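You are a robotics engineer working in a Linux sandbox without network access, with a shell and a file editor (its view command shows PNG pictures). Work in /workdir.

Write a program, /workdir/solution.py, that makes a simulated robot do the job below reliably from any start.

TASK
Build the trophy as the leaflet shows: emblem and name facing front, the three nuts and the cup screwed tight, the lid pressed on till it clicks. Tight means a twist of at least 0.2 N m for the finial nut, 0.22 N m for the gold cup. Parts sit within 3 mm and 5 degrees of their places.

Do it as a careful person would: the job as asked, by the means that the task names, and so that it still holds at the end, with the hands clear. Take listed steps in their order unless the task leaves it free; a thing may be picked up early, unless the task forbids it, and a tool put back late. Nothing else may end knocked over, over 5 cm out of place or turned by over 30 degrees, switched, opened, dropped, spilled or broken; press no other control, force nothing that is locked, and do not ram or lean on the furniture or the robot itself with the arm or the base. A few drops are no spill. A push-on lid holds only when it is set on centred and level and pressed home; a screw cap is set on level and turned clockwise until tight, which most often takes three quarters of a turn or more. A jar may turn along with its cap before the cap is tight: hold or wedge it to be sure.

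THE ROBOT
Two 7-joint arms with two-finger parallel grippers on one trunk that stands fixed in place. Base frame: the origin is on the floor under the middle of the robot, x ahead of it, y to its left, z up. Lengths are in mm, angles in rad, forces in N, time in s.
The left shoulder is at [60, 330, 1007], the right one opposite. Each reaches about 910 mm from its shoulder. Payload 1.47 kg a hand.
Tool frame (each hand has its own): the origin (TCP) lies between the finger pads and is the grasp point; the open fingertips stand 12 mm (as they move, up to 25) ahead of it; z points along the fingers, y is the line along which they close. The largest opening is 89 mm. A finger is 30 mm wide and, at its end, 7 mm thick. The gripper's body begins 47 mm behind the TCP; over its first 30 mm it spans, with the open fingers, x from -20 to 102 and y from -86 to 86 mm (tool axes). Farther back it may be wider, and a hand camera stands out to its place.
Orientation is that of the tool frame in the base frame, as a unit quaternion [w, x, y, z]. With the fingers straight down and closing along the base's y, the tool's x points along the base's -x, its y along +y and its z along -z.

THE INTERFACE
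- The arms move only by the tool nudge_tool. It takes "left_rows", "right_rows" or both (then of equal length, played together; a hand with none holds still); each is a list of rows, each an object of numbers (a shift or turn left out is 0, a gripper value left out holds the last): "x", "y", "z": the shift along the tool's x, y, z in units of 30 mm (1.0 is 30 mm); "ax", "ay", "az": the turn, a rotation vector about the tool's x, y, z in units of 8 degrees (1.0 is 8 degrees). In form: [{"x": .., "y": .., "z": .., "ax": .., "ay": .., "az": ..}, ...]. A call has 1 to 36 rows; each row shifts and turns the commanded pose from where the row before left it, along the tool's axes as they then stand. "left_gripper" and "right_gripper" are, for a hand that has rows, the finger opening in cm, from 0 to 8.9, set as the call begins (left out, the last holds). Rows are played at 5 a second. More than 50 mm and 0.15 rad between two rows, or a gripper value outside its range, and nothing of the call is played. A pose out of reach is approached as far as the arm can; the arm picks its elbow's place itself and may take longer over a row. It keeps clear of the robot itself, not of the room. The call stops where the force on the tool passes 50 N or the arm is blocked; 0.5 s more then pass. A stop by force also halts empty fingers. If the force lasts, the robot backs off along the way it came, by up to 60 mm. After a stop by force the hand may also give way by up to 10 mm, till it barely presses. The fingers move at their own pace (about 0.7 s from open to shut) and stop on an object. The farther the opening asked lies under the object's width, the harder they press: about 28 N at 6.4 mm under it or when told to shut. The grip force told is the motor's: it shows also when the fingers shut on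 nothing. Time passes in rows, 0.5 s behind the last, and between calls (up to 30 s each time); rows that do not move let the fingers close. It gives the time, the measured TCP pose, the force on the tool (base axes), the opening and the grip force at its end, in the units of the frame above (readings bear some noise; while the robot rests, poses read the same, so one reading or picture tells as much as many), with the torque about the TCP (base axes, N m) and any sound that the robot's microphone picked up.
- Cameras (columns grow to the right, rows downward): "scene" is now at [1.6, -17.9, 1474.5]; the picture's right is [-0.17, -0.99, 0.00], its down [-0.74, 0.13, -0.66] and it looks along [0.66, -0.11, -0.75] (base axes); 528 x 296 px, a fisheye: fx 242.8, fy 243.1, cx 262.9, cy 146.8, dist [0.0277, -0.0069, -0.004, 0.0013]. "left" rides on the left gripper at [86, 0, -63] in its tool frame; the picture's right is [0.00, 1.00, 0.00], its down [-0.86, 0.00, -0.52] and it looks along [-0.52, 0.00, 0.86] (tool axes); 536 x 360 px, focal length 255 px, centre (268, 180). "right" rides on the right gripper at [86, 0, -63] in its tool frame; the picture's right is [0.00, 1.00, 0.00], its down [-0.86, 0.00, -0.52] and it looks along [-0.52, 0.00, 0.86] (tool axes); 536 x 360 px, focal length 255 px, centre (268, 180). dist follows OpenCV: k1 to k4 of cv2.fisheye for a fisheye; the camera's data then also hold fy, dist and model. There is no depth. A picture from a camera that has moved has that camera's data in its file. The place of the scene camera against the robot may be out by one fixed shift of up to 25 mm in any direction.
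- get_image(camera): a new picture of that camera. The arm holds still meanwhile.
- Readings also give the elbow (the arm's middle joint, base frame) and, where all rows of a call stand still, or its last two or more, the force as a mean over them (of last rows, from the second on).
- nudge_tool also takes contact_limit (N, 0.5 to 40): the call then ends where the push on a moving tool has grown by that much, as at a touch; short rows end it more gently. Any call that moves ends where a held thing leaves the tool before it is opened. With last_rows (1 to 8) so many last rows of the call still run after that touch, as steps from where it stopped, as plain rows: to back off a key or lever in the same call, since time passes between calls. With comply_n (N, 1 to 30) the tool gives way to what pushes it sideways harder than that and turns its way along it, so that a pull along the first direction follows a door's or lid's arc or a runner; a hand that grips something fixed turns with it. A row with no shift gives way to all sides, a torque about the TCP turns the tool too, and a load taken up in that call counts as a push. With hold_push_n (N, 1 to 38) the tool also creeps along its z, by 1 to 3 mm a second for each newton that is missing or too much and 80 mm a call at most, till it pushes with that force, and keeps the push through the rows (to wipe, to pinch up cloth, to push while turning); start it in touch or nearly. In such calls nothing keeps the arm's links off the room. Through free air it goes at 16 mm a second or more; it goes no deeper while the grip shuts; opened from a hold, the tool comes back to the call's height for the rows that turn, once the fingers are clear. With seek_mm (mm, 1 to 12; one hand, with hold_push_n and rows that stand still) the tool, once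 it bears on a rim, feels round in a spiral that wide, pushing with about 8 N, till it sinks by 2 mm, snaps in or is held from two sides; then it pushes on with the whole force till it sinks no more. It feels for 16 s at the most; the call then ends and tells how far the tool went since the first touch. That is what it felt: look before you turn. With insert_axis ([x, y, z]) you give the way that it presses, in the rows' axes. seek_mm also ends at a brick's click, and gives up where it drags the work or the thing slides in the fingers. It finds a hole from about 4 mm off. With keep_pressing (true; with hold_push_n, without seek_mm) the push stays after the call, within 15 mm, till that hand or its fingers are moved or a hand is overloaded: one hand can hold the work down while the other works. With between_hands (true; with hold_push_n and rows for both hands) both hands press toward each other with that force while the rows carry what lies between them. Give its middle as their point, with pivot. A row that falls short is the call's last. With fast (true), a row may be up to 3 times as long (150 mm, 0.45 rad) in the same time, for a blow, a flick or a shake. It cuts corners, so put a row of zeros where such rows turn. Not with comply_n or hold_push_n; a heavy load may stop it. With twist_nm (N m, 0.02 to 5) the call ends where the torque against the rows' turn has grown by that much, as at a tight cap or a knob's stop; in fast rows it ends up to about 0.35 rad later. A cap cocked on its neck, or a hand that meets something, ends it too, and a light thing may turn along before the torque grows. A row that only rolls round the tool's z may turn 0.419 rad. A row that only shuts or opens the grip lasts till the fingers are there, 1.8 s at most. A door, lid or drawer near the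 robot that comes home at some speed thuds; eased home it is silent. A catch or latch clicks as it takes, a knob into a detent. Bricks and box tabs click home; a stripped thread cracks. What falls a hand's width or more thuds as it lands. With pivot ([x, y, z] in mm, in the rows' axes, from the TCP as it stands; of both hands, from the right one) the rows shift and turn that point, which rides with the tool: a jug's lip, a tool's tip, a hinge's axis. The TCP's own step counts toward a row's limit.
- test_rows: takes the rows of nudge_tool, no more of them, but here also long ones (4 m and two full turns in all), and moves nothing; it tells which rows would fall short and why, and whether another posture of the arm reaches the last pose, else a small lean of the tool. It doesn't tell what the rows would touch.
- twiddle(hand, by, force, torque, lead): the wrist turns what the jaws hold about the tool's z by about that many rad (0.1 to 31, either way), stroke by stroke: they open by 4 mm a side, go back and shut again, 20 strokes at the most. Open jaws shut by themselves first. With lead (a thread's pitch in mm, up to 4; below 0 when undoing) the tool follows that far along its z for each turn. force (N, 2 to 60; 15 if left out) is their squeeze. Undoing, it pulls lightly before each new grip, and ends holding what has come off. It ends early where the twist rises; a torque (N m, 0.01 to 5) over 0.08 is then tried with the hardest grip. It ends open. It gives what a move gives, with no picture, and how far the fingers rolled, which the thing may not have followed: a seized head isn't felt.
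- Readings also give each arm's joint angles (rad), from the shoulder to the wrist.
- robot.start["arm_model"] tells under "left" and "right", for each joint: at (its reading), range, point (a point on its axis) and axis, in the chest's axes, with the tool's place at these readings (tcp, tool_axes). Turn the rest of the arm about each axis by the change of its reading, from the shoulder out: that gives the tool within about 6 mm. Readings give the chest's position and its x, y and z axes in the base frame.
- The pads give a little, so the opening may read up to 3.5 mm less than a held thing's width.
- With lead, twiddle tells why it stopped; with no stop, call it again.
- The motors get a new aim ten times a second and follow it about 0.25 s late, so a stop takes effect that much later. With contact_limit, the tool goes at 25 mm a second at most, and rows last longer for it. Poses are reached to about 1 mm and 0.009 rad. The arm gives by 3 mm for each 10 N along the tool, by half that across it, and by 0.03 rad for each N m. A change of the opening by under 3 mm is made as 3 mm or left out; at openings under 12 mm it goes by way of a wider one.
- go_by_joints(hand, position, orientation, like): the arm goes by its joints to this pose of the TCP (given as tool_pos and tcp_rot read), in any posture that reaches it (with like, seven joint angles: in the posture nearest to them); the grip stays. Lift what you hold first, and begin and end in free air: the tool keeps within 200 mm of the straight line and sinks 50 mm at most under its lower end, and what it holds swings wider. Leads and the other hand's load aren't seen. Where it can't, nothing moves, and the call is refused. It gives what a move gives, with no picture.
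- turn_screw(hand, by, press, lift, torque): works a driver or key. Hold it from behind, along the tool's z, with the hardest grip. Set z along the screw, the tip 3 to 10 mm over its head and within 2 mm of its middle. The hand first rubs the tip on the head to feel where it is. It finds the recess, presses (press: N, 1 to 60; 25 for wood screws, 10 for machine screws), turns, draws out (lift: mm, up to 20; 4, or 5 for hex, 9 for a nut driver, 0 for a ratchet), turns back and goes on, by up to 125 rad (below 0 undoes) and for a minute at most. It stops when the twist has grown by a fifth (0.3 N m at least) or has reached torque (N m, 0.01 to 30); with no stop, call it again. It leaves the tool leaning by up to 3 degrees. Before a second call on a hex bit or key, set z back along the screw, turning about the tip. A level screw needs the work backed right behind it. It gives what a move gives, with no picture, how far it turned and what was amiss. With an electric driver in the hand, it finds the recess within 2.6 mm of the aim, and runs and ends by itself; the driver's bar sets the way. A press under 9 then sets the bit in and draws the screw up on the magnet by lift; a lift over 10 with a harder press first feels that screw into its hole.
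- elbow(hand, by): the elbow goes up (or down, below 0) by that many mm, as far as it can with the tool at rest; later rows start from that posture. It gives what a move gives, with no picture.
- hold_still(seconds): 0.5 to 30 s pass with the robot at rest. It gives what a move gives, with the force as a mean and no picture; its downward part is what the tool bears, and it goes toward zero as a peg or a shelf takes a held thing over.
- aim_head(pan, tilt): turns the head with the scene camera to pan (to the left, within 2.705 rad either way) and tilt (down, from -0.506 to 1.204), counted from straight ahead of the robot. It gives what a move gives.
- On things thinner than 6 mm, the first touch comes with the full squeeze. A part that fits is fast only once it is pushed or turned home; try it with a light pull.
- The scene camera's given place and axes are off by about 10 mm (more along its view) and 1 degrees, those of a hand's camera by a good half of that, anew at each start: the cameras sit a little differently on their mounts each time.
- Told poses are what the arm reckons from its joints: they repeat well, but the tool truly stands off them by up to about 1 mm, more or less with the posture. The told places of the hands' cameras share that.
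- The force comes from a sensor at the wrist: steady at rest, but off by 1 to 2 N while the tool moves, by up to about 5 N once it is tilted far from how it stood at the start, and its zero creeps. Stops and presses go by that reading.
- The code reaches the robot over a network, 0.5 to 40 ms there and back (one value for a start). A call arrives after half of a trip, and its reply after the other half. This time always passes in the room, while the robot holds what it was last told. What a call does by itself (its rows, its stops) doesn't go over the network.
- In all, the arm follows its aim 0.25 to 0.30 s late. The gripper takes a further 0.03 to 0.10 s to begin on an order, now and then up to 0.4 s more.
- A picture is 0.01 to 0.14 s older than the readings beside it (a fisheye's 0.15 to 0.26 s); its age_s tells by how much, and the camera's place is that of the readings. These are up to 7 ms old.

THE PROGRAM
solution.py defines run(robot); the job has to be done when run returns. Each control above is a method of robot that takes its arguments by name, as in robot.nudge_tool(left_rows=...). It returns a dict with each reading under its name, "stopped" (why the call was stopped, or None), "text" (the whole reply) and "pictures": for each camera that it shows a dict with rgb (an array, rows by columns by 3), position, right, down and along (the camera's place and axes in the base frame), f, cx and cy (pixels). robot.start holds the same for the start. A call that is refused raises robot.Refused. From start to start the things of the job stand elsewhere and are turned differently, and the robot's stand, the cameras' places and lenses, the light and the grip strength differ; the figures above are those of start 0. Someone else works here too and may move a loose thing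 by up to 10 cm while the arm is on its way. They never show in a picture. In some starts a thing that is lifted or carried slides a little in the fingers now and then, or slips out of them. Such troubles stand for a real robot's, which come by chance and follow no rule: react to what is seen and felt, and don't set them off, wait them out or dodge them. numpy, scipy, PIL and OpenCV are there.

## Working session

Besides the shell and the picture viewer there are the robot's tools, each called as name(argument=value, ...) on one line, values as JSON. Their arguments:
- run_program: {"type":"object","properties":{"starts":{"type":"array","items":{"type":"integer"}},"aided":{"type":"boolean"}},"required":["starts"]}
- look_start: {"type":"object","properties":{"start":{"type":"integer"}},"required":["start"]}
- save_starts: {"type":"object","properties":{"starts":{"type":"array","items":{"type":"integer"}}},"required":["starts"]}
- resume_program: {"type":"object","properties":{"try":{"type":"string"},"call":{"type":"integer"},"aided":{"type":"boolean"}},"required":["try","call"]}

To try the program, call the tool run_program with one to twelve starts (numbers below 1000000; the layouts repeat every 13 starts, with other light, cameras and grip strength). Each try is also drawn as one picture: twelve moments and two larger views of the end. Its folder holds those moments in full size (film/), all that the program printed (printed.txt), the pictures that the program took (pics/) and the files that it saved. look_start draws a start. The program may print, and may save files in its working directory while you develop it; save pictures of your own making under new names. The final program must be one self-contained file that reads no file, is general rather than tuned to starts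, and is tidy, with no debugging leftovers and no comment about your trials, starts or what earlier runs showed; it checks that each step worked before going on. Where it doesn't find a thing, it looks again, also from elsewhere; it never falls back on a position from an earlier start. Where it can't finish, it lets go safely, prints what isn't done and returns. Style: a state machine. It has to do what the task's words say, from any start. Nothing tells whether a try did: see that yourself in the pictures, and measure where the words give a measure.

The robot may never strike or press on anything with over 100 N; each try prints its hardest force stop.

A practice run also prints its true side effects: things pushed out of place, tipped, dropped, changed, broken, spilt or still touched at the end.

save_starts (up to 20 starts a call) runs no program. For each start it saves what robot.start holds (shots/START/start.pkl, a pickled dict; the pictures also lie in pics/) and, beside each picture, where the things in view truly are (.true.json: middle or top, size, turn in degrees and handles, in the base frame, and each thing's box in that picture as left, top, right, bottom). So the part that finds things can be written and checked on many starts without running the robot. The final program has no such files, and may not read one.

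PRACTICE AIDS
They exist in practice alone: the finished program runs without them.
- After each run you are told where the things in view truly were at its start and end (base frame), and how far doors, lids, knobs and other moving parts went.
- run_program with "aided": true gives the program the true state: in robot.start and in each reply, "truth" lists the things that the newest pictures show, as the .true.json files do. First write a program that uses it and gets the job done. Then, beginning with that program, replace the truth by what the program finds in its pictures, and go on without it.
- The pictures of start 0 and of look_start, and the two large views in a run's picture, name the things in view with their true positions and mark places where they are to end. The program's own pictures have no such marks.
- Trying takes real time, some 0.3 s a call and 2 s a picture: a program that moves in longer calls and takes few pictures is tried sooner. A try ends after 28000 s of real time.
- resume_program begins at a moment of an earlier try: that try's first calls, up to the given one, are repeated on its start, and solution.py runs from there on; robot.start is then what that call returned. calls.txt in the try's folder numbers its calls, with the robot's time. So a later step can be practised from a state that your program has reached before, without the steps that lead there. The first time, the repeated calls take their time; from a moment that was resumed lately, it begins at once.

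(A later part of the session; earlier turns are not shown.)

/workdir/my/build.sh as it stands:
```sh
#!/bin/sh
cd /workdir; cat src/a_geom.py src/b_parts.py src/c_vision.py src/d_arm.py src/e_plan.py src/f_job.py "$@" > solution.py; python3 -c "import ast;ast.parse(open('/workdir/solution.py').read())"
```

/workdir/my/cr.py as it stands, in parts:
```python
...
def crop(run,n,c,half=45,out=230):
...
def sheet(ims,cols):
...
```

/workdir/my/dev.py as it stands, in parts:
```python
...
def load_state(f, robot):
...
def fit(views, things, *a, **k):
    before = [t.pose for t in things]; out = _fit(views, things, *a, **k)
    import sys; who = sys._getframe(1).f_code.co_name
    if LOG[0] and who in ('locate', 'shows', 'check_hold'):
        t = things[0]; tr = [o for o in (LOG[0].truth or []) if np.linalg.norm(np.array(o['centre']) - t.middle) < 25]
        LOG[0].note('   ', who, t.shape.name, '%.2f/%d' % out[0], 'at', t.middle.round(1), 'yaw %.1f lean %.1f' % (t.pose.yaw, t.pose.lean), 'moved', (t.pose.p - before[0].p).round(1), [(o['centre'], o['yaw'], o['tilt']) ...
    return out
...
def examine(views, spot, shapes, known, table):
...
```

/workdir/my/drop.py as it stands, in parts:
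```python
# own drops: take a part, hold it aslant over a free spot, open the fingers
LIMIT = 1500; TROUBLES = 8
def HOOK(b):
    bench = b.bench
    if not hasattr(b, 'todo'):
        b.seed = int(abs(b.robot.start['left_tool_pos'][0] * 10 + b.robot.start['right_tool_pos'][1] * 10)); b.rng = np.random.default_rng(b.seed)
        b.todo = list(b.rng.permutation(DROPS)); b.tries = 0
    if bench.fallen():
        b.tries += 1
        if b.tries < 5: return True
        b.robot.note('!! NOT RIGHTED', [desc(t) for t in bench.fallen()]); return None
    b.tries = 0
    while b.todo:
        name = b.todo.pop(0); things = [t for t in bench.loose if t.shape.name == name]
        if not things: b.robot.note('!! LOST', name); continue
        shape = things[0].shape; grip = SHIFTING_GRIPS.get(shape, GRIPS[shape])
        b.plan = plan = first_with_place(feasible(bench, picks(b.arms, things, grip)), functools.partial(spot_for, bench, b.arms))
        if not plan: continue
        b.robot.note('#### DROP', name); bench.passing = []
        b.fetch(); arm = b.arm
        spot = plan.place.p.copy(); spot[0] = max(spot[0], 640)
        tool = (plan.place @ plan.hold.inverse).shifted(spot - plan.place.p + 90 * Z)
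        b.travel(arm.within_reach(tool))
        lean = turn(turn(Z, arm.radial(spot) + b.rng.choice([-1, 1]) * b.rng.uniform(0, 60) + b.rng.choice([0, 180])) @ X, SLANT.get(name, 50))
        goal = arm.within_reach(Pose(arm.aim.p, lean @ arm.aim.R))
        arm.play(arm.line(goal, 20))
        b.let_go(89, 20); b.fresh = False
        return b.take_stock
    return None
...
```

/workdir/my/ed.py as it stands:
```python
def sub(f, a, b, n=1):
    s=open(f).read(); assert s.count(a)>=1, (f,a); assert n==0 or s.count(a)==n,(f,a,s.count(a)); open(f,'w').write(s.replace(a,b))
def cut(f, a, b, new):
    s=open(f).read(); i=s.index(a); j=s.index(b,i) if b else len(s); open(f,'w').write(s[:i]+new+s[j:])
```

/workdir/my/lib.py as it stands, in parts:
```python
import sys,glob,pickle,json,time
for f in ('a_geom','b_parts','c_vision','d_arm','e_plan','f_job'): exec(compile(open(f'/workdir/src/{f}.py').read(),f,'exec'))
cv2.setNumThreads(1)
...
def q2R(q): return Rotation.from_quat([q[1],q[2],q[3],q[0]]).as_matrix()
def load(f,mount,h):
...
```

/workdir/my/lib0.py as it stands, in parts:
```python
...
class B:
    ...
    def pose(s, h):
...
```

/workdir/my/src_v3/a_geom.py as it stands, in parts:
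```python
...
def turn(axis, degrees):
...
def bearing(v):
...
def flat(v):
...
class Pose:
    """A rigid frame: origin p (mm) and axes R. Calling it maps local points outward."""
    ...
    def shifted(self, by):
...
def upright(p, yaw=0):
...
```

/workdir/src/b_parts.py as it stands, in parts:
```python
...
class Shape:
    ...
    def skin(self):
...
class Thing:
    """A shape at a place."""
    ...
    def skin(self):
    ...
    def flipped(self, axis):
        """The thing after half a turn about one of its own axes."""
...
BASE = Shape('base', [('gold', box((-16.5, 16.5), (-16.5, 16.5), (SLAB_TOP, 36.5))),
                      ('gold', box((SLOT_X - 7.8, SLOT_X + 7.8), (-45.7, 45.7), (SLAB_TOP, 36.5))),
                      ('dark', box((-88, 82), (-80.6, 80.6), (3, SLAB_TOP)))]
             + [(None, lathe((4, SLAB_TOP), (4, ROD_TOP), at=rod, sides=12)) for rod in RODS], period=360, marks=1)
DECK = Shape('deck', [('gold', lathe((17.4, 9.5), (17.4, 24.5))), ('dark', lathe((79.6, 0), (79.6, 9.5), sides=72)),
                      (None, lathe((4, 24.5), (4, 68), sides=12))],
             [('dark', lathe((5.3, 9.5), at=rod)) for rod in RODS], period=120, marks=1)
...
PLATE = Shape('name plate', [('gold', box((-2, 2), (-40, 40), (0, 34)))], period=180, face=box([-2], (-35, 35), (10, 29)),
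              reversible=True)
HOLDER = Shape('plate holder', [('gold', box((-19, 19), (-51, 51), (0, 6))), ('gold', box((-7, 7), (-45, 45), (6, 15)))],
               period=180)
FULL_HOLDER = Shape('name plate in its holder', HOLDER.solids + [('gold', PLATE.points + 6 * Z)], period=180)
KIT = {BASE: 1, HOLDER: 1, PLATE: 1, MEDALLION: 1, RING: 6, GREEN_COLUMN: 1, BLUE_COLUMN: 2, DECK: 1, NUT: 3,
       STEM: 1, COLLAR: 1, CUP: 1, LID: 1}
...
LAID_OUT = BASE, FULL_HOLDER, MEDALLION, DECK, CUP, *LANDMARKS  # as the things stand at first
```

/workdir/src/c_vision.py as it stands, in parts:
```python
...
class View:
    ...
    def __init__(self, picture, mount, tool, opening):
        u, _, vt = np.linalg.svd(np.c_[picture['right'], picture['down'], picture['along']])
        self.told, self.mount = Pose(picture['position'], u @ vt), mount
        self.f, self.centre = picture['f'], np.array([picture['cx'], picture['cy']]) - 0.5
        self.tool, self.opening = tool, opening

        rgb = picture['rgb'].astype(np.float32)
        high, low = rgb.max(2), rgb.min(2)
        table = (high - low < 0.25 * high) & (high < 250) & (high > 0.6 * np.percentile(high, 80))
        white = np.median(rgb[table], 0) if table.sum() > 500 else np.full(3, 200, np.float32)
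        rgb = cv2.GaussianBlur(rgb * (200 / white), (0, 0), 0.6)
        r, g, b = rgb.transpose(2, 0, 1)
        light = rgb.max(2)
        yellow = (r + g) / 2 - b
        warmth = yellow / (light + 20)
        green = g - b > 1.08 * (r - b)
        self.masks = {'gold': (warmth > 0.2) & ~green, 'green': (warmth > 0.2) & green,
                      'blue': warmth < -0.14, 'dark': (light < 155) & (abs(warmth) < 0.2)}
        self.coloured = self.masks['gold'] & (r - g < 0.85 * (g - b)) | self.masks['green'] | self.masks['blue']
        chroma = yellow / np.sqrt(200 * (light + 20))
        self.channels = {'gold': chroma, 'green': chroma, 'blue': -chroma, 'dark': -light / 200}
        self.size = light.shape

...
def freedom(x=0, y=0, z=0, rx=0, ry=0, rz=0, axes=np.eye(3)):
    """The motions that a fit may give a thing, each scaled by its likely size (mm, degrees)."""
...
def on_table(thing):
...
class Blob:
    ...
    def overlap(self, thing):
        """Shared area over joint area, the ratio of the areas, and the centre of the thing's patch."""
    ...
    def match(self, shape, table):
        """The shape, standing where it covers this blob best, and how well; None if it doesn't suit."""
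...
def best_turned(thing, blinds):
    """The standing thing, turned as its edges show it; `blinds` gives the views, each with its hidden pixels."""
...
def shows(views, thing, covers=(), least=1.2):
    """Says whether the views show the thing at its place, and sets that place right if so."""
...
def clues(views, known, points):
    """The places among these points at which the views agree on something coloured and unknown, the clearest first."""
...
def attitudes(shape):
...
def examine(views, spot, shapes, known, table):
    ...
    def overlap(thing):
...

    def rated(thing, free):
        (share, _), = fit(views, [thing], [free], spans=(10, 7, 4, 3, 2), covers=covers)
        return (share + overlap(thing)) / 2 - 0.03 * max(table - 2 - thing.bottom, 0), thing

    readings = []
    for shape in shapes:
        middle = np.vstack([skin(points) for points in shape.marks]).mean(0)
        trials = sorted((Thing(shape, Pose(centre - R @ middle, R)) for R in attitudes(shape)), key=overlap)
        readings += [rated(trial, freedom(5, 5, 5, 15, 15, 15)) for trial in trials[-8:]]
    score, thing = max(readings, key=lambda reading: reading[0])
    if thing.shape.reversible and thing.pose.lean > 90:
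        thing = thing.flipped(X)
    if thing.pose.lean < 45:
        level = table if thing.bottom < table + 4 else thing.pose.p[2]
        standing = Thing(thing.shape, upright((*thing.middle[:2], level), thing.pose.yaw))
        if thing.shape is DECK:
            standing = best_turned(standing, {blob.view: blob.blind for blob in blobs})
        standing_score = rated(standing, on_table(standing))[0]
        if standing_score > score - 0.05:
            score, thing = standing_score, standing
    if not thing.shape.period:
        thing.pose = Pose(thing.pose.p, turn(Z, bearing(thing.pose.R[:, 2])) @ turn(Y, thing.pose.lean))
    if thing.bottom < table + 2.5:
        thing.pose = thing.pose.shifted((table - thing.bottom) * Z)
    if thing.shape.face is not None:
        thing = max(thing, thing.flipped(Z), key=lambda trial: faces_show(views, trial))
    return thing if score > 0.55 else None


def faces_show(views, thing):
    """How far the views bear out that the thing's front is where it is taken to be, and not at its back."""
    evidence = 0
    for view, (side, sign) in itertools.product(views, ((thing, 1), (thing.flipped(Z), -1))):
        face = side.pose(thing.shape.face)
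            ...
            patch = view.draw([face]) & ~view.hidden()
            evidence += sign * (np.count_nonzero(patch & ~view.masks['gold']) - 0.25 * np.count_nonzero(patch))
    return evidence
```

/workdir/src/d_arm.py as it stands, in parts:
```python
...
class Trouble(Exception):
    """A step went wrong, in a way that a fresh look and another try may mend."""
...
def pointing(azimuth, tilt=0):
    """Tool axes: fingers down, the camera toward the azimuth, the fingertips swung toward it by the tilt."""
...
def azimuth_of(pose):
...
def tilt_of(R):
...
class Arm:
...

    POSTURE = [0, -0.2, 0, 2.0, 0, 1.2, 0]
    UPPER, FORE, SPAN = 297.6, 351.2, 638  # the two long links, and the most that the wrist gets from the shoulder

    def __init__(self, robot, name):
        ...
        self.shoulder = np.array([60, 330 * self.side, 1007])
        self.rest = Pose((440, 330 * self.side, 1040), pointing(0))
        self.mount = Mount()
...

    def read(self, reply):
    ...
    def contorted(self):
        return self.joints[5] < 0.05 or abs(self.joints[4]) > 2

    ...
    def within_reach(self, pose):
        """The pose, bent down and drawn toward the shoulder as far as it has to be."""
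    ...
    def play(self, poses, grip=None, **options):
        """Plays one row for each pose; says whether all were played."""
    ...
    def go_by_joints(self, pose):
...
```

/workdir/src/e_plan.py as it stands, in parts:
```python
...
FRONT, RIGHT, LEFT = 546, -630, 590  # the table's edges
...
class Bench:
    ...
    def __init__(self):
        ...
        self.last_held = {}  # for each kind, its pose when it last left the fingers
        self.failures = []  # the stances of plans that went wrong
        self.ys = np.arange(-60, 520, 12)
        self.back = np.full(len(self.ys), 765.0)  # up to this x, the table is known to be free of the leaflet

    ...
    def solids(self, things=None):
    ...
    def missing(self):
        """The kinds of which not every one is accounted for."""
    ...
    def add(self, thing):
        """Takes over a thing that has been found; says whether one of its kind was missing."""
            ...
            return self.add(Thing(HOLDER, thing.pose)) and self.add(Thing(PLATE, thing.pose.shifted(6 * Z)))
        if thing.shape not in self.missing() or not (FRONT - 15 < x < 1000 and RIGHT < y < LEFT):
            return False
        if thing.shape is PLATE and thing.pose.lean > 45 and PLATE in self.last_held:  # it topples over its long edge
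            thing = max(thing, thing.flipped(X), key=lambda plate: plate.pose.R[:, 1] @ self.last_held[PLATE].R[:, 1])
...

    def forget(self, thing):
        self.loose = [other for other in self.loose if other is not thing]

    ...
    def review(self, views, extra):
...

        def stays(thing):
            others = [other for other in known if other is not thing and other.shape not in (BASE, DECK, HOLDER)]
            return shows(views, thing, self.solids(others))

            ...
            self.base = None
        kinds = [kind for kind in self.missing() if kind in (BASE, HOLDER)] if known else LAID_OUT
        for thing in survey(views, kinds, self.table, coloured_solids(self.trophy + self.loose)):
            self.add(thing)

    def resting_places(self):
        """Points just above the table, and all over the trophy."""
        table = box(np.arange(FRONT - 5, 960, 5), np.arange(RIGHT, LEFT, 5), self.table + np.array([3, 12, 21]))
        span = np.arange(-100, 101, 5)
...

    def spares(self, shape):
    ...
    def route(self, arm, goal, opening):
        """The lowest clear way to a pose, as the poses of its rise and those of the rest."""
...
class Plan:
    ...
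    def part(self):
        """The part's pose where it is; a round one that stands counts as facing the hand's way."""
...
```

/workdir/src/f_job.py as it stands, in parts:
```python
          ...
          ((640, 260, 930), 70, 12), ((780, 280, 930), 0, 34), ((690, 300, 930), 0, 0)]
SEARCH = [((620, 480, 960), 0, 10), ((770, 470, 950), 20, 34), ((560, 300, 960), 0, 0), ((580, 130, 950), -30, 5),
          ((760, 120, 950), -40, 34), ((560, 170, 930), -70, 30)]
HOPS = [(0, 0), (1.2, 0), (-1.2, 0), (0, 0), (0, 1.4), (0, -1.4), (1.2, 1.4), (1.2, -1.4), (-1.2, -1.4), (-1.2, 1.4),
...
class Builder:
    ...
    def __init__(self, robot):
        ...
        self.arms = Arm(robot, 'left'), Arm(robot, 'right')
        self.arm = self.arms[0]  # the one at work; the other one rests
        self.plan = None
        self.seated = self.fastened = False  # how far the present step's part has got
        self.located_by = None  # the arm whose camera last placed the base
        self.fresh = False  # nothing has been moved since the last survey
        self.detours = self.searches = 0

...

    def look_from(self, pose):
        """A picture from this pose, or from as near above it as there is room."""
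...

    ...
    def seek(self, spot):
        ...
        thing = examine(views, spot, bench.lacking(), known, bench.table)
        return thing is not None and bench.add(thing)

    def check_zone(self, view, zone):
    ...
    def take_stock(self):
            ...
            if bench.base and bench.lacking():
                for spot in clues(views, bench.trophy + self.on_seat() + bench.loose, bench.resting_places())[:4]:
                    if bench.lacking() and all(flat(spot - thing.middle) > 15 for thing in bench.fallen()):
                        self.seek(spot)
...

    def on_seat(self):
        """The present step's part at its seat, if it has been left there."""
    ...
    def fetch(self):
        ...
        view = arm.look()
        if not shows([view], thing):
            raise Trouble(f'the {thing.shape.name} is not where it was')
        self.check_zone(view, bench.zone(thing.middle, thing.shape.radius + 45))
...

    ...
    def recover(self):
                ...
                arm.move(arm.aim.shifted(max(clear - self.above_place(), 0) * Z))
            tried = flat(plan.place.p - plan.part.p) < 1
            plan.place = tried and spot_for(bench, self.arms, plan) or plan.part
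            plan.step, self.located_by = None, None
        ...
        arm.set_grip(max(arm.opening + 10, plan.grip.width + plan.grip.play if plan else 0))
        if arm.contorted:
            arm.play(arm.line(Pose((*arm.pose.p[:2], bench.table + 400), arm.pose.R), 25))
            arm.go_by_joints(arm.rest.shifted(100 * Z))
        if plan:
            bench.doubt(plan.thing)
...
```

```bash
cd /workdir && cat > my/t15.py <<'E'
exec(open('/workdir/my/cr.py').read())
ims=[crop('027_start0',n,(681,526,742),55,300) for n in (501,504,507)]+[crop('027_start0',n,(681,497,757),55,300) for n in (549,551,553)]+[crop('027_start0',n,(726,180,775),55,300) for n in (398,400,402)]+[crop('027_start1',30,(631,416,763),60,300)]
sheet(ims,5)
import pickle
for n in (241,):
    p,t,r=pickle.load(open(glob.glob(f'/workdir/runs/027_start2/p{n:04d}_*')[0],'rb')); print(r['left_joint angles'], r['left_elbow'])
st=pickle.load(open('/workdir/shots/0/start.pkl','rb')); print([j['range'] for j in st['arm_model']['left']['joints']] if 'joints' in st['arm_model']['left'] else st['arm_model']['left'])
E
python3 my/t15.py; ls runs/027_start2/s0* | tail -5
```

```text
[-3.06, -1.429, 1.58, 0.908, 1.548, 2.131, 0.208] [353.0, 359.1, 1048.0]
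{'at': [-0.48468, 0.1302, -0.26459, 1.68512, 0.03473, 1.32942, 2.38761], 'range': [[-3.05433, 3.05433], [-2.02458, 2.05949], [-3.05433, 3.05433], [-0.05236, 3.15905], [-3.05433, 3.05433], [-1.65806, 3.10669], [-3.05433, 3.05433]], 'point': [[60.0, 330.0, 0.0], [60.0, 330.0, 0.0], [93.7, 347.7, 290.5], [131.7, 383.3, 283.9], [389.2, 622.0, 277.7], [389.2, 622.0, 277.7], [444.6, 674.2, 180.8]], 'axis': [[0.0, 0.0, -1.0], [-0.4659, 0.8848, 0.0], [-0.115, -0.0605, -0.9915], [-0.6791, 0.7332, 0.034], [-0.7071, -0.6659, 0.2377], [-0.6856, 0.728, 0.0002], [-0.0009, -0.0011, 1.0]], 'slides': [False, False, False, False, False, False, False], 'tcp': [444.7, 674.4, 31.1], 'tool_axes': [[-1.0, -0.0014, -0.0009], [-0.0014, 1.0, 0.0011], [0.0009, 0.0011, -1.0]]}
runs/027_start2/s0258_take_stock.pkl
runs/027_start2/s0259_recover.pkl
runs/027_start2/s0260_take_stock.pkl
runs/027_start2/s0261_recover.pkl
runs/027_start2/s0262_take_stock.pkl
```

View /workdir/my/v.png

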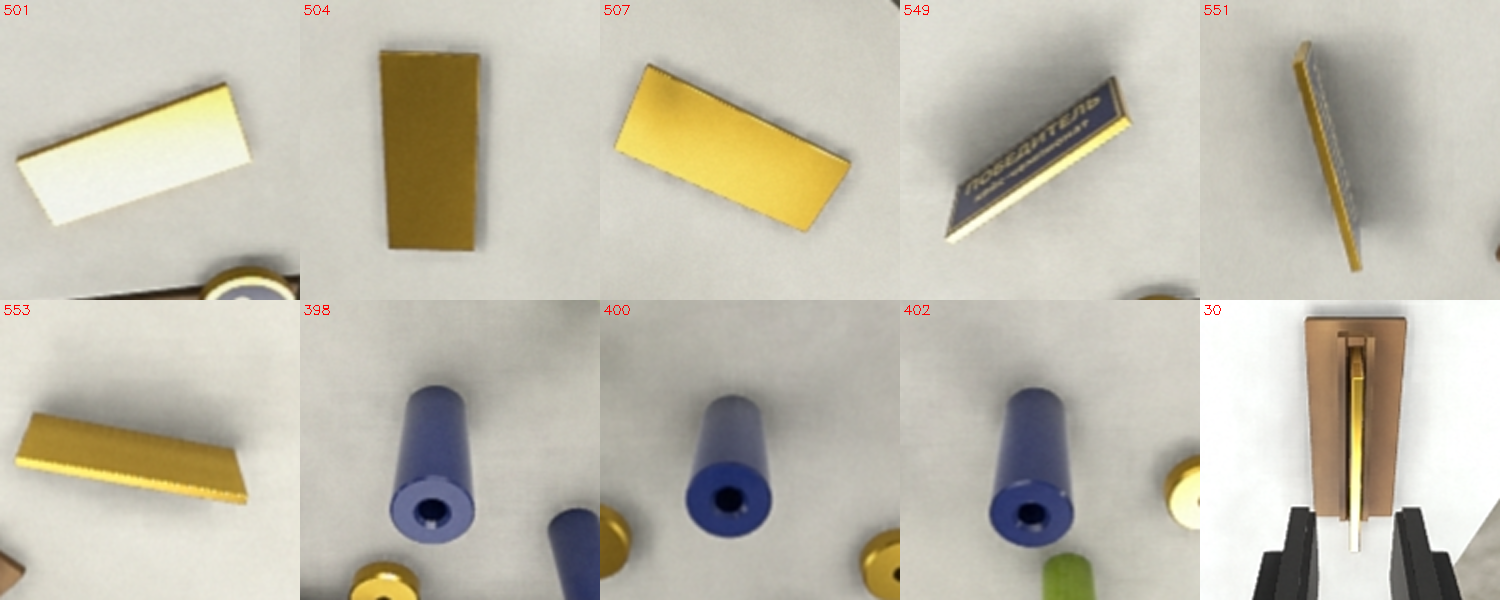

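```bash
cd /workdir && cat > my/t16.py <<'E'
import pickle,glob,sys,numpy as np
for run in sys.argv[1:]:
    J={'left':[],'right':[]}
    for f in sorted(glob.glob(f'/workdir/runs/{run}/p[0-9]*.pkl')):
        p,t,r=pickle.load(open(f,'rb')); h=f.split('_')[-1][:-4]; J[h].append(r[h+'_joint angles'])
        n=int(f.split('/p')[-1][:4])
        if run=='027_start2' and n>195: print(n,h,r[h+'_joint angles'],r[h+'_elbow'],r[h+'_tool_pos'])
    for h in J:
        if J[h]: print(run,h,len(J[h]),np.min(J[h],0),np.max(J[h],0))
E
python3 my/t16.py 027_start2 027_start0 027_start3 024_start26; ls runs | tail -30
```

```text
197 right [-0.578, 0.461, 1.107, 1.791, -0.463, 1.082, 0.147] [213.1, -372.8, 1259.1] [580.3, -129.5, 950.0]
199 right [-0.469, 0.852, 0.991, 1.477, -0.663, 0.625, -0.115] [293.1, -399.0, 1178.1] [759.8, -120.5, 950.6]
201 right [-1.236, 0.829, 1.559, 2.176, -0.613, 0.705, -0.611] [180.9, -516.8, 1204.0] [560.0, -169.5, 930.8]
204 left [-2.937, -1.054, 2.47, 0.74, 0.576, 1.478, -2.176] [335.9, 306.2, 1116.1] [757.1, 362.0, 901.4]
206 left [-2.878, -1.082, 2.178, 0.709, 0.843, 1.466, -0.241] [335.0, 300.9, 1118.1] [782.4, 373.2, 947.2]
208 left [-2.88, -1.203, 2.053, 0.696, 0.972, 1.571, 1.724] [344.9, 302.1, 1089.9] [760.1, 382.0, 886.1]
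210 left [-2.627, -1.223, 2.049, 0.716, 0.986, 1.543, 1.721] [330.1, 231.0, 1083.9] [754.3, 210.8, 870.1]
212 left [-2.628, -1.105, 2.22, 0.754, 0.827, 1.388, -0.255] [321.2, 231.0, 1110.1] [778.3, 196.6, 916.2]
214 left [-2.691, -1.133, 2.452, 0.742, 0.623, 1.412, -2.189] [328.9, 237.1, 1095.0] [753.1, 191.3, 855.6]
216 left [-2.679, -0.759, 2.407, 1.674, 1.192, 1.403, -2.375] [282.0, 258.9, 1193.2] [625.0, 250.5, 820.6]
222 left [-2.536, -0.988, 1.934, 1.7, 0.998, 1.197, -0.41] [298.1, 225.0, 1153.1] [611.3, 497.3, 819.8]
229 left [-2.457, -1.122, 1.696, 1.714, 1.138, 1.393, 1.34] [299.9, 201.0, 1128.1] [597.5, 505.5, 854.0]
231 left [-2.395, -0.876, 1.855, 1.868, 1.021, 1.052, -0.625] [265.9, 207.1, 1183.1] [604.7, 495.0, 855.0]
233 left [-2.599, -0.7, 2.14, 1.758, 0.665, 1.066, -2.41] [262.9, 258.9, 1213.1] [604.2, 482.5, 854.1]
235 left [-3.032, -1.047, 2.082, 1.689, 1.693, 1.88, -2.473] [329.9, 346.1, 1130.9] [604.4, 497.3, 823.4]
241 left [-3.06, -1.429, 1.58, 0.908, 1.548, 2.131, 0.208] [353.0, 359.1, 1048.0] [625.9, 507.3, 831.5]
027_start2 left 68 [-3.06  -1.429 -0.147  0.695 -0.571  0.375 -2.473] [0.316 1.127 2.503 2.213 1.693 2.131 2.03 ]
027_start2 right 31 [-2.499 -0.909 -0.136  1.302 -0.798  0.368 -1.726] [0.309 0.852 2.354 2.19  0.93  1.347 1.532]
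027_start0 left 104 [-3.06  -1.74  -0.286  0.723 -0.714  0.367 -2.529] [0.433 0.859 2.583 2.203 2.436 2.218 1.95 ]
027_start0 right 106 [-2.871 -1.578 -0.127  0.997 -0.918  0.368 -2.423] [0.298 1.489 2.293 2.189 1.82  1.808 2.208]
027_start3 left 65 [-3.063 -1.351 -0.141  0.684 -0.586  0.365 -2.421] [0.311 1.124 2.524 2.215 1.429 1.632 2.033]
027_start3 right 42 [-2.623 -1.173 -0.129  0.932 -0.517  0.368 -2.297] [0.302 0.674 2.641 2.203 1.026 1.353 1.663]
024_start26 left 39 [-0.923  0.286 -0.134  0.932 -0.304  0.374 -1.398] [0.646 0.927 0.703 1.983 0.093 1.267 2.22 ]
024_start26 right 34 [-0.353  0.284 -0.578  0.941 -0.269  0.346 -1.405] [0.538 1.002 0.384 1.943 0.117 1.482 1.984]
014_start0
015_start0
016_start0
017_start0
018_start0
019_start0
020_start0
021_start0
022_start0
023_start14
023_start17
023_start18
023_start20
023_start23
023_start25
024_start26
024_start28
024_start29
024_start30
024_start32
024_start36
025_start28
026_start0
026_start1
026_start2
026_start3
027_start0
027_start1
027_start2
027_start3
```

```bash
cd /workdir && cat > my/t16.py <<'E'
import pickle,glob,sys,numpy as np
exec(open('/workdir/my/lib.py').read())
for run in sys.argv[1:]:
    prev={'left':[],'right':[]}
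    for f in sorted(glob.glob(f'/workdir/runs/{run}/p[0-9]*.pkl')):
        p,t,r=pickle.load(open(f,'rb')); h=f.split('_')[-1][:-4]; n=int(f.split('/p')[-1][:4]); J=r[h+'_joint angles']; T=Pose(r[h+'_tool_pos'],q2R(r[h+'_tcp_rot']))
        line=(n,h,J[:5],T.p.round(),round(azimuth_of(T)),round(tilt_of(T.R)))
        if abs(J[0])>1.5 and prev[h] and abs(prev[h][-1][2][0])<=1.5:
            for l in prev[h][-3:]+[line]: print(run,*l)
            print()
        prev[h].append(line)
E
python3 my/t16.py 027_start2 027_start0 027_start3; grep -m3 ' go ' runs/027_start0/log.txt | cut -c1-200
```

```text
027_start2 83 left [-0.243, 0.295, 0.675, 1.812, -0.199] [580. 130. 951.] -30 5
027_start2 85 left [-0.271, 0.693, 0.674, 1.503, -0.236] [760. 119. 950.] -40 34
027_start2 87 left [-1.204, 0.433, 1.452, 2.213, 0.03] [560. 171. 930.] -70 30
027_start2 103 left [-2.936, -1.052, 2.475, 0.749, 0.571] [758. 361. 900.] -112 0

027_start2 96 right [-0.063, 0.265, 0.471, 1.813, -0.127] [ 580. -130.  950.] 30 5
027_start2 98 right [-0.162, 0.644, 0.527, 1.51, -0.059] [ 760. -119.  950.] 40 34
027_start2 100 right [-0.937, 0.164, 1.147, 2.19, 0.492] [ 559. -170.  930.] 70 30
027_start2 138 right [-2.318, -0.56, 2.009, 1.716, 0.81] [ 720. -400. 1009.] -5 31

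027_start0 202 right [-0.496, 0.401, 0.99, 1.796, -0.375] [ 580. -130.  950.] 30 5
027_start0 204 right [-0.422, 0.801, 0.904, 1.485, -0.553] [ 760. -120.  950.] 40 34
027_start0 206 right [-1.236, 0.737, 1.536, 2.189, -0.483] [ 560. -170.  930.] 70 30
027_start0 222 right [-2.805, -1.168, 2.293, 0.997, 0.778] [ 859. -426.  870.] -24 32

027_start0 272 right [-0.515, 0.415, 1.014, 1.791, -0.393] [ 581. -131.  950.] 30 5
027_start0 274 right [-0.438, 0.819, 0.934, 1.482, -0.581] [ 760. -120.  950.] 40 34
027_start0 276 right [-1.237, 0.756, 1.539, 2.187, -0.511] [ 560. -170.  930.] 70 30
027_start0 292 right [-2.731, -1.211, 2.091, 1.201, 0.426] [ 734. -558.  834.] -108 32

027_start0 285 left [-0.351, 0.335, 0.805, 1.801, -0.272] [581. 131. 950.] -30 5
027_start0 287 left [-0.358, 0.742, 0.794, 1.503, -0.389] [760. 121. 950.] -40 34
027_start0 289 left [-1.227, 0.585, 1.496, 2.203, -0.234] [560. 170. 930.] -70 30
027_start0 311 left [-2.515, -0.92, 2.485, 1.154, 0.578] [742. 160. 867.] -15 8

027_start3 83 left [-0.243, 0.302, 0.675, 1.803, -0.209] [581. 130. 950.] -30 5
027_start3 85 left [-0.269, 0.695, 0.674, 1.501, -0.248] [760. 119. 950.] -40 34
027_start3 87 left [-1.203, 0.44, 1.454, 2.215, 0.017] [559. 170. 929.] -70 30
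027_start3 103 left [-2.93, -1.133, 2.505, 0.724, 0.574] [767. 344. 854.] -113 0

027_start3 96 right [-0.173, 0.283, 0.593, 1.812, -0.171] [ 580. -131.  950.] 30 5
027_start3 98 right [-0.234, 0.674, 0.62, 1.503, -0.168] [ 760. -120.  951.] 40 34
027_start3 100 right [-1.154, 0.34, 1.393, 2.203, 0.194] [ 560. -169.  930.] 70 30
027_start3 138 right [-2.557, -0.391, 2.351, 1.749, 0.506] [ 720. -400. 1010.] -5 31

1 go l posit=[440.0, 330.0, 1040.0] > [440.1, 329.6, 1039.8] F [0.3, 0.4, 0.1] Mz 0.0 w 88.9 t 3.6 
2 go r posit=[440.0, -330.0, 1040.0] > [440.3, -329.4, 1040.1] F [0.2, 0.1, -0.1] Mz 0.0 w 88.9 t 6.9 
```

View /workdir/runs/027_start0/film.png

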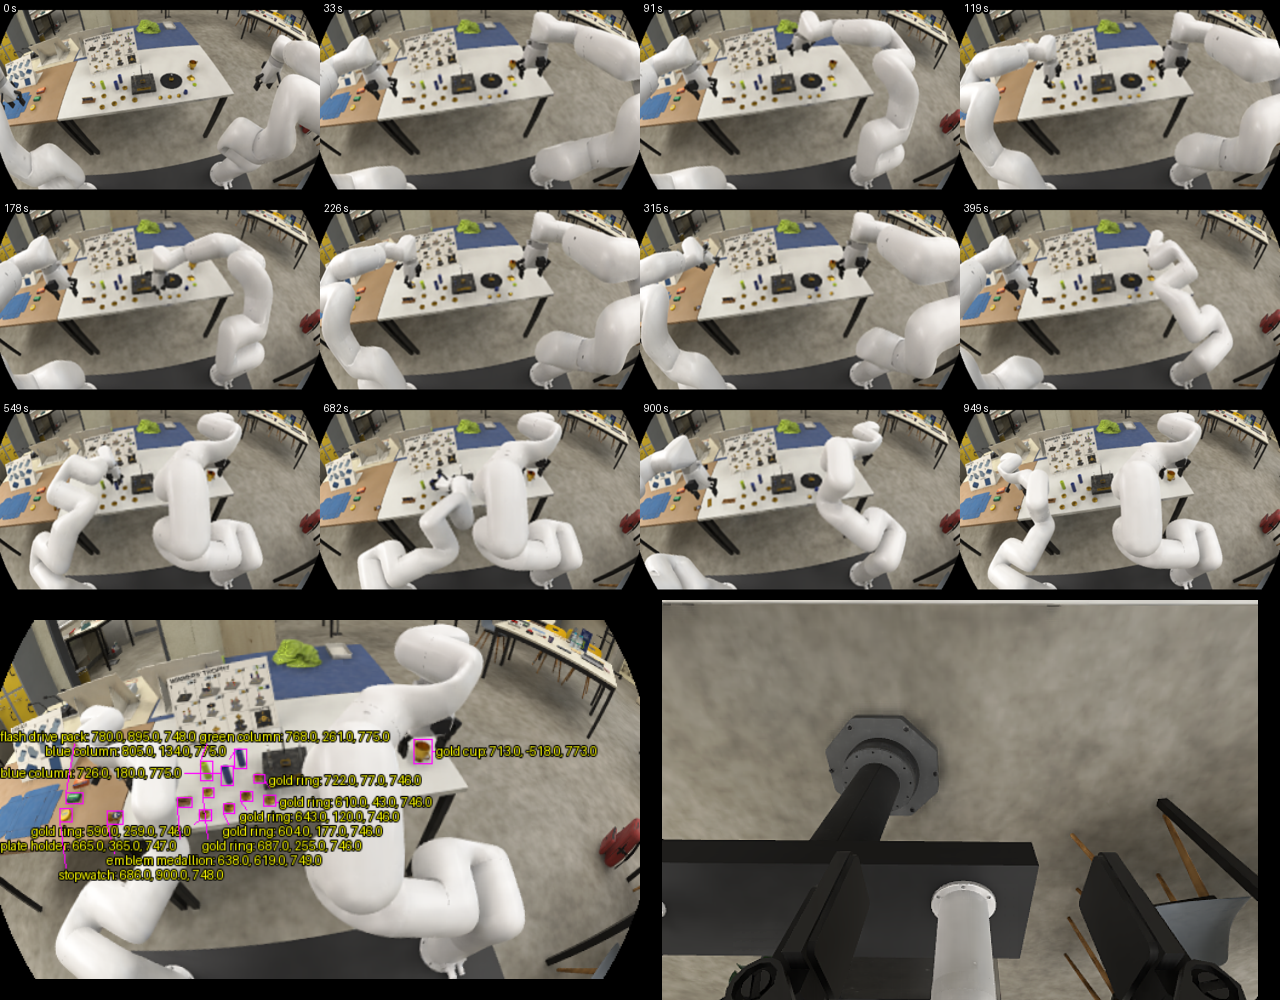

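```bash
cd /workdir && cat > my/e30.py <<'E'
exec(open('/workdir/my/ed.py').read())
V,A,P,J=('/workdir/src/%s.py'%n for n in ('c_vision','d_arm','e_plan','f_job'))
sub(A,"POSTURE = [0, -0.2, 0, 2.0, 0, 1.2, 0]","POSTURE = [0, 0.2, 0, 1.7, 0, 1.2, 0]")
sub(A,"self.rest = Pose((440, 330 * self.side, 1040), pointing(0))","self.rest = Pose((590, 520 * self.side, 1020), pointing(0))")
sub(A,"return self.joints[5] < 0.05 or abs(self.joints[4]) > 2","return abs(self.joints[2]) > 1.1 or abs(self.joints[4]) > 2 or self.joints[5] < 0.05")
sub(J,"""SEARCH = [((620, 480, 960), 0, 10), ((770, 470, 950), 20, 34), ((560, 300, 960), 0, 0), ((580, 130, 950), -30, 5),
          ((760, 120, 950), -40, 34), ((560, 170, 930), -70, 30)]""","""SEARCH = [((620, 520, 960), 0, 10), ((770, 470, 950), 20, 34), ((590, 300, 960), 0, 0), ((590, 130, 950), -30, 0),
          ((760, 120, 950), -40, 34), ((580, 40, 930), -80, 10)]""")
sub(J,"""        arm = self.arm
        rise, rest = self.bench.route(arm, goal, opening or arm.opening)
""","""        arm = self.arm
        if arm.contorted and not arm.load:
            self.straighten()
        rise, rest = self.bench.route(arm, goal, opening or arm.opening)
""")
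sub(J,"""    def look_from(self, pose):""",'''    def straighten(self):
        """Takes the arm up high and into its usual posture."""
        arm = self.arm
        arm.play([arm.within_reach(pose) for pose in arm.line(Pose((*arm.aim.p[:2], self.bench.table + 380), arm.aim.R), 25)])
        arm.go_by_joints(arm.rest.shifted(100 * Z))

    def look_from(self, pose):''')
sub(J,"""        if arm.contorted:
            arm.play(arm.line(Pose((*arm.pose.p[:2], bench.table + 400), arm.pose.R), 25))
            arm.go_by_joints(arm.rest.shifted(100 * Z))
""","")
sub(J,"""            tried = flat(plan.place.p - plan.part.p) < 1
""","""            if arm.contorted:
                self.straighten()
            tried = flat(plan.place.p - plan.part.p) < 1
""")
# faces
sub(V,"""                      'blue': warmth < -0.14, 'dark': (light < 155) & (abs(warmth) < 0.2)}""","""                      'blue': warmth < -0.14, 'dark': (light < 155) & (abs(warmth) < 0.2),
                      'print': (warmth < 0.05) & (high < 240)}""")
sub(V,"evidence += sign * (np.count_nonzero(patch & ~view.masks['gold']) - 0.25 * np.count_nonzero(patch))","evidence += sign * (3 * np.count_nonzero(patch & view.masks['print']) - np.count_nonzero(patch & view.masks['gold']))")
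# nothing floats
cut(V,"    def rated(thing, free):","    if not thing.shape.period:\n        thing.pose = Pose(thing.pose.p, turn(Z, bearing",'''    def rated(thing, free):
        (share, _), = fit(views, [thing], [free], spans=(10, 7, 4, 3, 2), covers=covers)
        if thing.bottom > table + 2.5 and supports.query(thing.skin)[0].min() > 4:  # nothing floats
            thing.pose = thing.pose.shifted((table - thing.bottom) * Z)
            (share, _), = fit(views, [thing], [on_table(thing)], spans=(4, 2), covers=covers)
        return (share + overlap(thing)) / 2 - 0.03 * max(table - 2 - thing.bottom, 0), thing

    readings, supports = [], cKDTree(np.vstack([thing.skin for thing in known]))
    for shape in shapes:
        middle = np.vstack([skin(points) for points in shape.marks]).mean(0)
        trials = sorted((Thing(shape, Pose(centre - R @ middle, R)) for R in attitudes(shape)), key=overlap)
        readings += [rated(trial, freedom(5, 5, 5, 15, 15, 15)) for trial in trials[-8:]]
    score, thing = max(readings, key=lambda reading: reading[0])
    if thing.shape.reversible and thing.pose.lean > 90:
        thing = thing.flipped(X)
    if thing.pose.lean < 45:
        for level in [thing.pose.p[2]] * int(thing.bottom > table + 4) + [table]:
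            standing = Thing(thing.shape, upright((*thing.middle[:2], level), thing.pose.yaw))
            if thing.shape is DECK:
                standing = best_turned(standing, {blob.view: blob.blind for blob in blobs})
            standing_score = rated(standing, on_table(standing))[0]
            if standing_score > score - 0.05:
                score, thing = standing_score, standing
''')
# plate in its holder
sub(P,"""        if thing.shape not in self.missing() or not (FRONT - 15 < x < 1000 and RIGHT < y < LEFT):
            return False
""","""        if thing.shape not in self.missing() or not (FRONT - 15 < x < 1000 and RIGHT < y < LEFT + 90):
            return False
        if self.in_holder(thing):
            thing.pose.p[2] = self.table + 6
""")
sub(P,"""    def forget(self, thing):""",'''    def in_holder(self, thing):
        return thing.shape is PLATE and thing.pose.lean < 1 and any(
            flat(thing.pose.p - holder.pose.p) < 6 for holder in self.spares(HOLDER))

    def confirm(self, views, thing, covers=()):
        """Says whether the views show a loose thing at its place, and sets that place right if so."""
        if not self.in_holder(thing):
            return shows(views, thing, covers)
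        whole = Thing(FULL_HOLDER, thing.pose.shifted(-6 * Z))
        there = shows(views, whole, covers)
        thing.pose = whole.pose.shifted(6 * Z)
        return there

    def forget(self, thing):''')
sub(P,"            return shows(views, thing, self.solids(others))","            return self.confirm(views, thing, self.solids(others))")
sub(P,"""        kinds = [kind for kind in self.missing() if kind in (BASE, HOLDER)] if known else LAID_OUT
""","""        kinds = [kind for kind in self.missing() if kind in (BASE, HOLDER)] if known else LAID_OUT
        if HOLDER in kinds and PLATE in self.missing():
            kinds.append(FULL_HOLDER)
""")
sub(P,"np.arange(RIGHT, LEFT, 5), self.table + np.array([3, 12, 21]))","np.arange(RIGHT, LEFT + 90, 5), self.table + np.array([3, 12, 21]))")
sub(J,"        if not shows([view], thing):\n            raise Trouble(f'the {thing.shape.name} is not where it was')","        if not bench.confirm([view], thing):\n            raise Trouble(f'the {thing.shape.name} is not where it was')")
sub(J,"""                for spot in clues(views, bench.trophy + self.on_seat() + bench.loose, bench.resting_places())[:4]:
""","""                spots = clues(views, bench.trophy + self.on_seat() + bench.loose, bench.resting_places())
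                for spot in sorted(spots, key=lambda s: sum(flat(s - other) < 20 for other in bench.dead_ends))[:4]:
""")
sub(J,"""        return thing is not None and bench.add(thing)
""","""        found = thing is not None and bench.add(thing)
        if not found:
            bench.dead_ends.append(spot)
        return found
""")
sub(P,"""        self.failures = []  # the stances of plans that went wrong
""","""        self.failures = []  # the stances of plans that went wrong
        self.dead_ends = []  # the spots that were searched in vain
""")
E
python3 my/e30.py && sed -i "s/who in ('locate', 'shows', 'check_hold')/who in ('locate', 'shows', 'check_hold') and len(views) == 1/" my/dev.py && cat > my/t17.py <<'E'
exec(open('/workdir/my/lib.py').read())
import io
exec(open('/workdir/my/dev.py').read().split('LOG = [None]')[0].split('import pickle, os, re, time, io')[1])
def state(run,n):
    f=[f for f in sorted(glob.glob(f'/workdir/runs/{run}/s[0-9]*.pkl')) if int(f.split('/s')[-1][:4])<=n][-1]
    return load_state(f,None)[2]
def views_of(run,ns,d):
    out=[]
    for n in ns:
        f=glob.glob(f'/workdir/runs/{run}/p{n:04d}_*')[0]; h=f.split('_')[-1][:-4]
        out.append(load(f,d['arms'][h=='right'].mount,h))
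    return out
def desc(t): return t and '%s %s lean %.0f top>%.0f yaw %.0f xz %.1f' % (t.shape.name, t.middle.round(1), t.pose.lean, bearing(t.pose.R[:, 2]), t.pose.yaw, t.pose.R[2,0])
if __name__=='__main__':
  import re
  for run in sys.argv[1:]:
    pics=[]
    for line in open(f'/workdir/runs/{run}/log.txt'):
        m=re.match(r'(\d+) picture',line)
        if m: pics.append(int(m[1]))
        m=re.match(r'    examine \[(.*?)\] (\[.*?\]) -> (.*)',line)
        if m:
            spot=np.array(m[1].split(),float); d=state(run,pics[-1]); b=d['bench']; shapes=[k for k in KIT if k.name in eval(m[2])]
            vs=views_of(run,pics[-3:],d)
            known=[t for t in b.trophy+b.loose if not (t.shape in shapes and (b.spares(t.shape)==[t] or flat(t.middle-spot)<60))]
            t=examine(vs,spot,shapes,known,740); print(run,pics[-1],m[3][:62],'| now',desc(t))
E
python3 my/t17.py 027_start0 027_start1 2>&1 | cut -c1-200
```

```text
027_start0 70 stem [ 640.5 -286.   754.5] lean 105 top>-89 yaw 91 [('cup ste | now stem [ 640.5 -286.   754.5] lean 105 top>-89 yaw 91 xz -1.0
027_start0 88 stem [ 646.1 -312.4  752.9] lean 0 top>0 yaw 0 [('cup stem', [ | now stem [ 646.1 -312.4  752.9] lean 0 top>0 yaw 0 xz -0.0
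027_start0 133 stem [ 649.1 -242.8  752.9] lean 0 top>0 yaw 0 [('cup stem', [ | now stem [ 649.1 -242.8  752.9] lean 0 top>0 yaw 0 xz 0.0
027_start0 140 nut [ 588.5 -324.8  753.8] lean 87 top>-75 yaw -75 [('finial n | now nut [ 588.5 -324.8  753.8] lean 87 top>-75 yaw -75 xz -1.0
027_start0 158 nut [ 596.1 -331.6  753. ] lean 0 top>0 yaw 0 [('finial nut',  | now nut [ 596.1 -331.6  753. ] lean 0 top>0 yaw 0 xz -0.0
027_start0 264 cup [ 723.4 -603.1  765.1] lean 73 top>76 yaw 75  | now cup [ 723.4 -603.1  765.1] lean 73 top>76 yaw 75 xz -1.0
027_start0 308 cup [ 712.2 -518.   773. ] lean 0 top>0 yaw -81  | now cup [ 712.2 -518.   773. ] lean 0 top>0 yaw -81 xz 0.0
027_start0 351 blue column [773.7 134.4 753.6] lean 90 top>115 yaw 115 [('blu | now None
027_start0 357 ring [721.8  77.7 745.8] lean 0 top>0 yaw 0 [('gold ring', [72 | now ring [721.8  77.7 745.8] lean 0 top>0 yaw 0 xz 0.0
027_start0 402 blue column [726.3 180.6 783.8] lean 0 top>0 yaw 0 [('blue col | now blue column [726.4 180.6 774.9] lean 0 top>0 yaw 0 xz 0.0
027_start0 437 blue column [726.2 180.3 774.9] lean 0 top>0 yaw 0 [('blue col | now blue column [726.2 180.3 774.9] lean 0 top>0 yaw 0 xz 0.0
027_start0 507 name plate [680.4 526.6 742.4] lean 89 top>-76 yaw -77 [('name | now name plate [680.4 526.6 742.4] lean 89 top>-76 yaw 103 xz 1.0
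027_start0 553 name plate [680.9 497.9 757. ] lean 0 top>0 yaw 119 [('name pl | now name plate [680.9 497.9 757. ] lean 0 top>0 yaw 119 xz 0.0
027_start1 64 None  | now None
027_start1 70 name plate [631.8 416.2 765.9] lean 0 top>0 yaw 18 [('name pla | now name plate [631.8 416.2 765.9] lean 0 top>0 yaw 18 xz 0.0
027_start1 89 name plate [695.2 493.9 757. ] lean 0 top>0 yaw 41 [('name pla | now name plate [695.2 493.9 757. ] lean 0 top>0 yaw 41 xz 0.0
027_start1 132 None  | now None
027_start1 138 name plate [695.  494.8 757. ] lean 0 top>0 yaw 41 [('name pla | now name plate [695.  494.8 757. ] lean 0 top>0 yaw 41 xz 0.0
027_start1 144 None  | now None
027_start1 150 nut [918.3  -7.1 778. ] lean 131 top>-6 yaw 174  | now None
027_start1 169 blue column [621.6 254.7 774.9] lean 0 top>0 yaw 0 [('blue col | now blue column [621.6 254.7 774.9] lean 0 top>0 yaw 0 xz 0.0
```

```bash
cd /workdir && nproc && free -g | head -2 && grep -n "straighten\|dead_ends\|def confirm" src/*.py | cut -c1-140 && sed -i "s/^DROPS = .*/DROPS = ['lid', 'name plate', 'deck', 'green column', 'medallion']/; s/+ 90 \* Z)/+ 50 * Z)/; s/spot\[0\] = max(spot\[0\], 640)/spot[0] = max(spot[0], 660)/; s/^LIMIT = 1500/LIMIT = 1300/" my/drop.py && my/build.sh my/dev.py my/drop.py
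```

```text
2
               total        used        free      shared  buff/cache   available
Mem:               3           0           3           0           0           3
src/e_plan.py:103:        self.dead_ends = []  # the spots that were searched in vain
src/e_plan.py:152:    def confirm(self, views, thing, covers=()):
src/f_job.py:60:            self.straighten()
src/f_job.py:67:    def straighten(self):
src/f_job.py:114:            bench.dead_ends.append(spot)
src/f_job.py:186:                for spot in sorted(spots, key=lambda s: sum(flat(s - other) < 20 for other in bench.dead_ends))[:4]:
src/f_job.py:478:                self.straighten()
```

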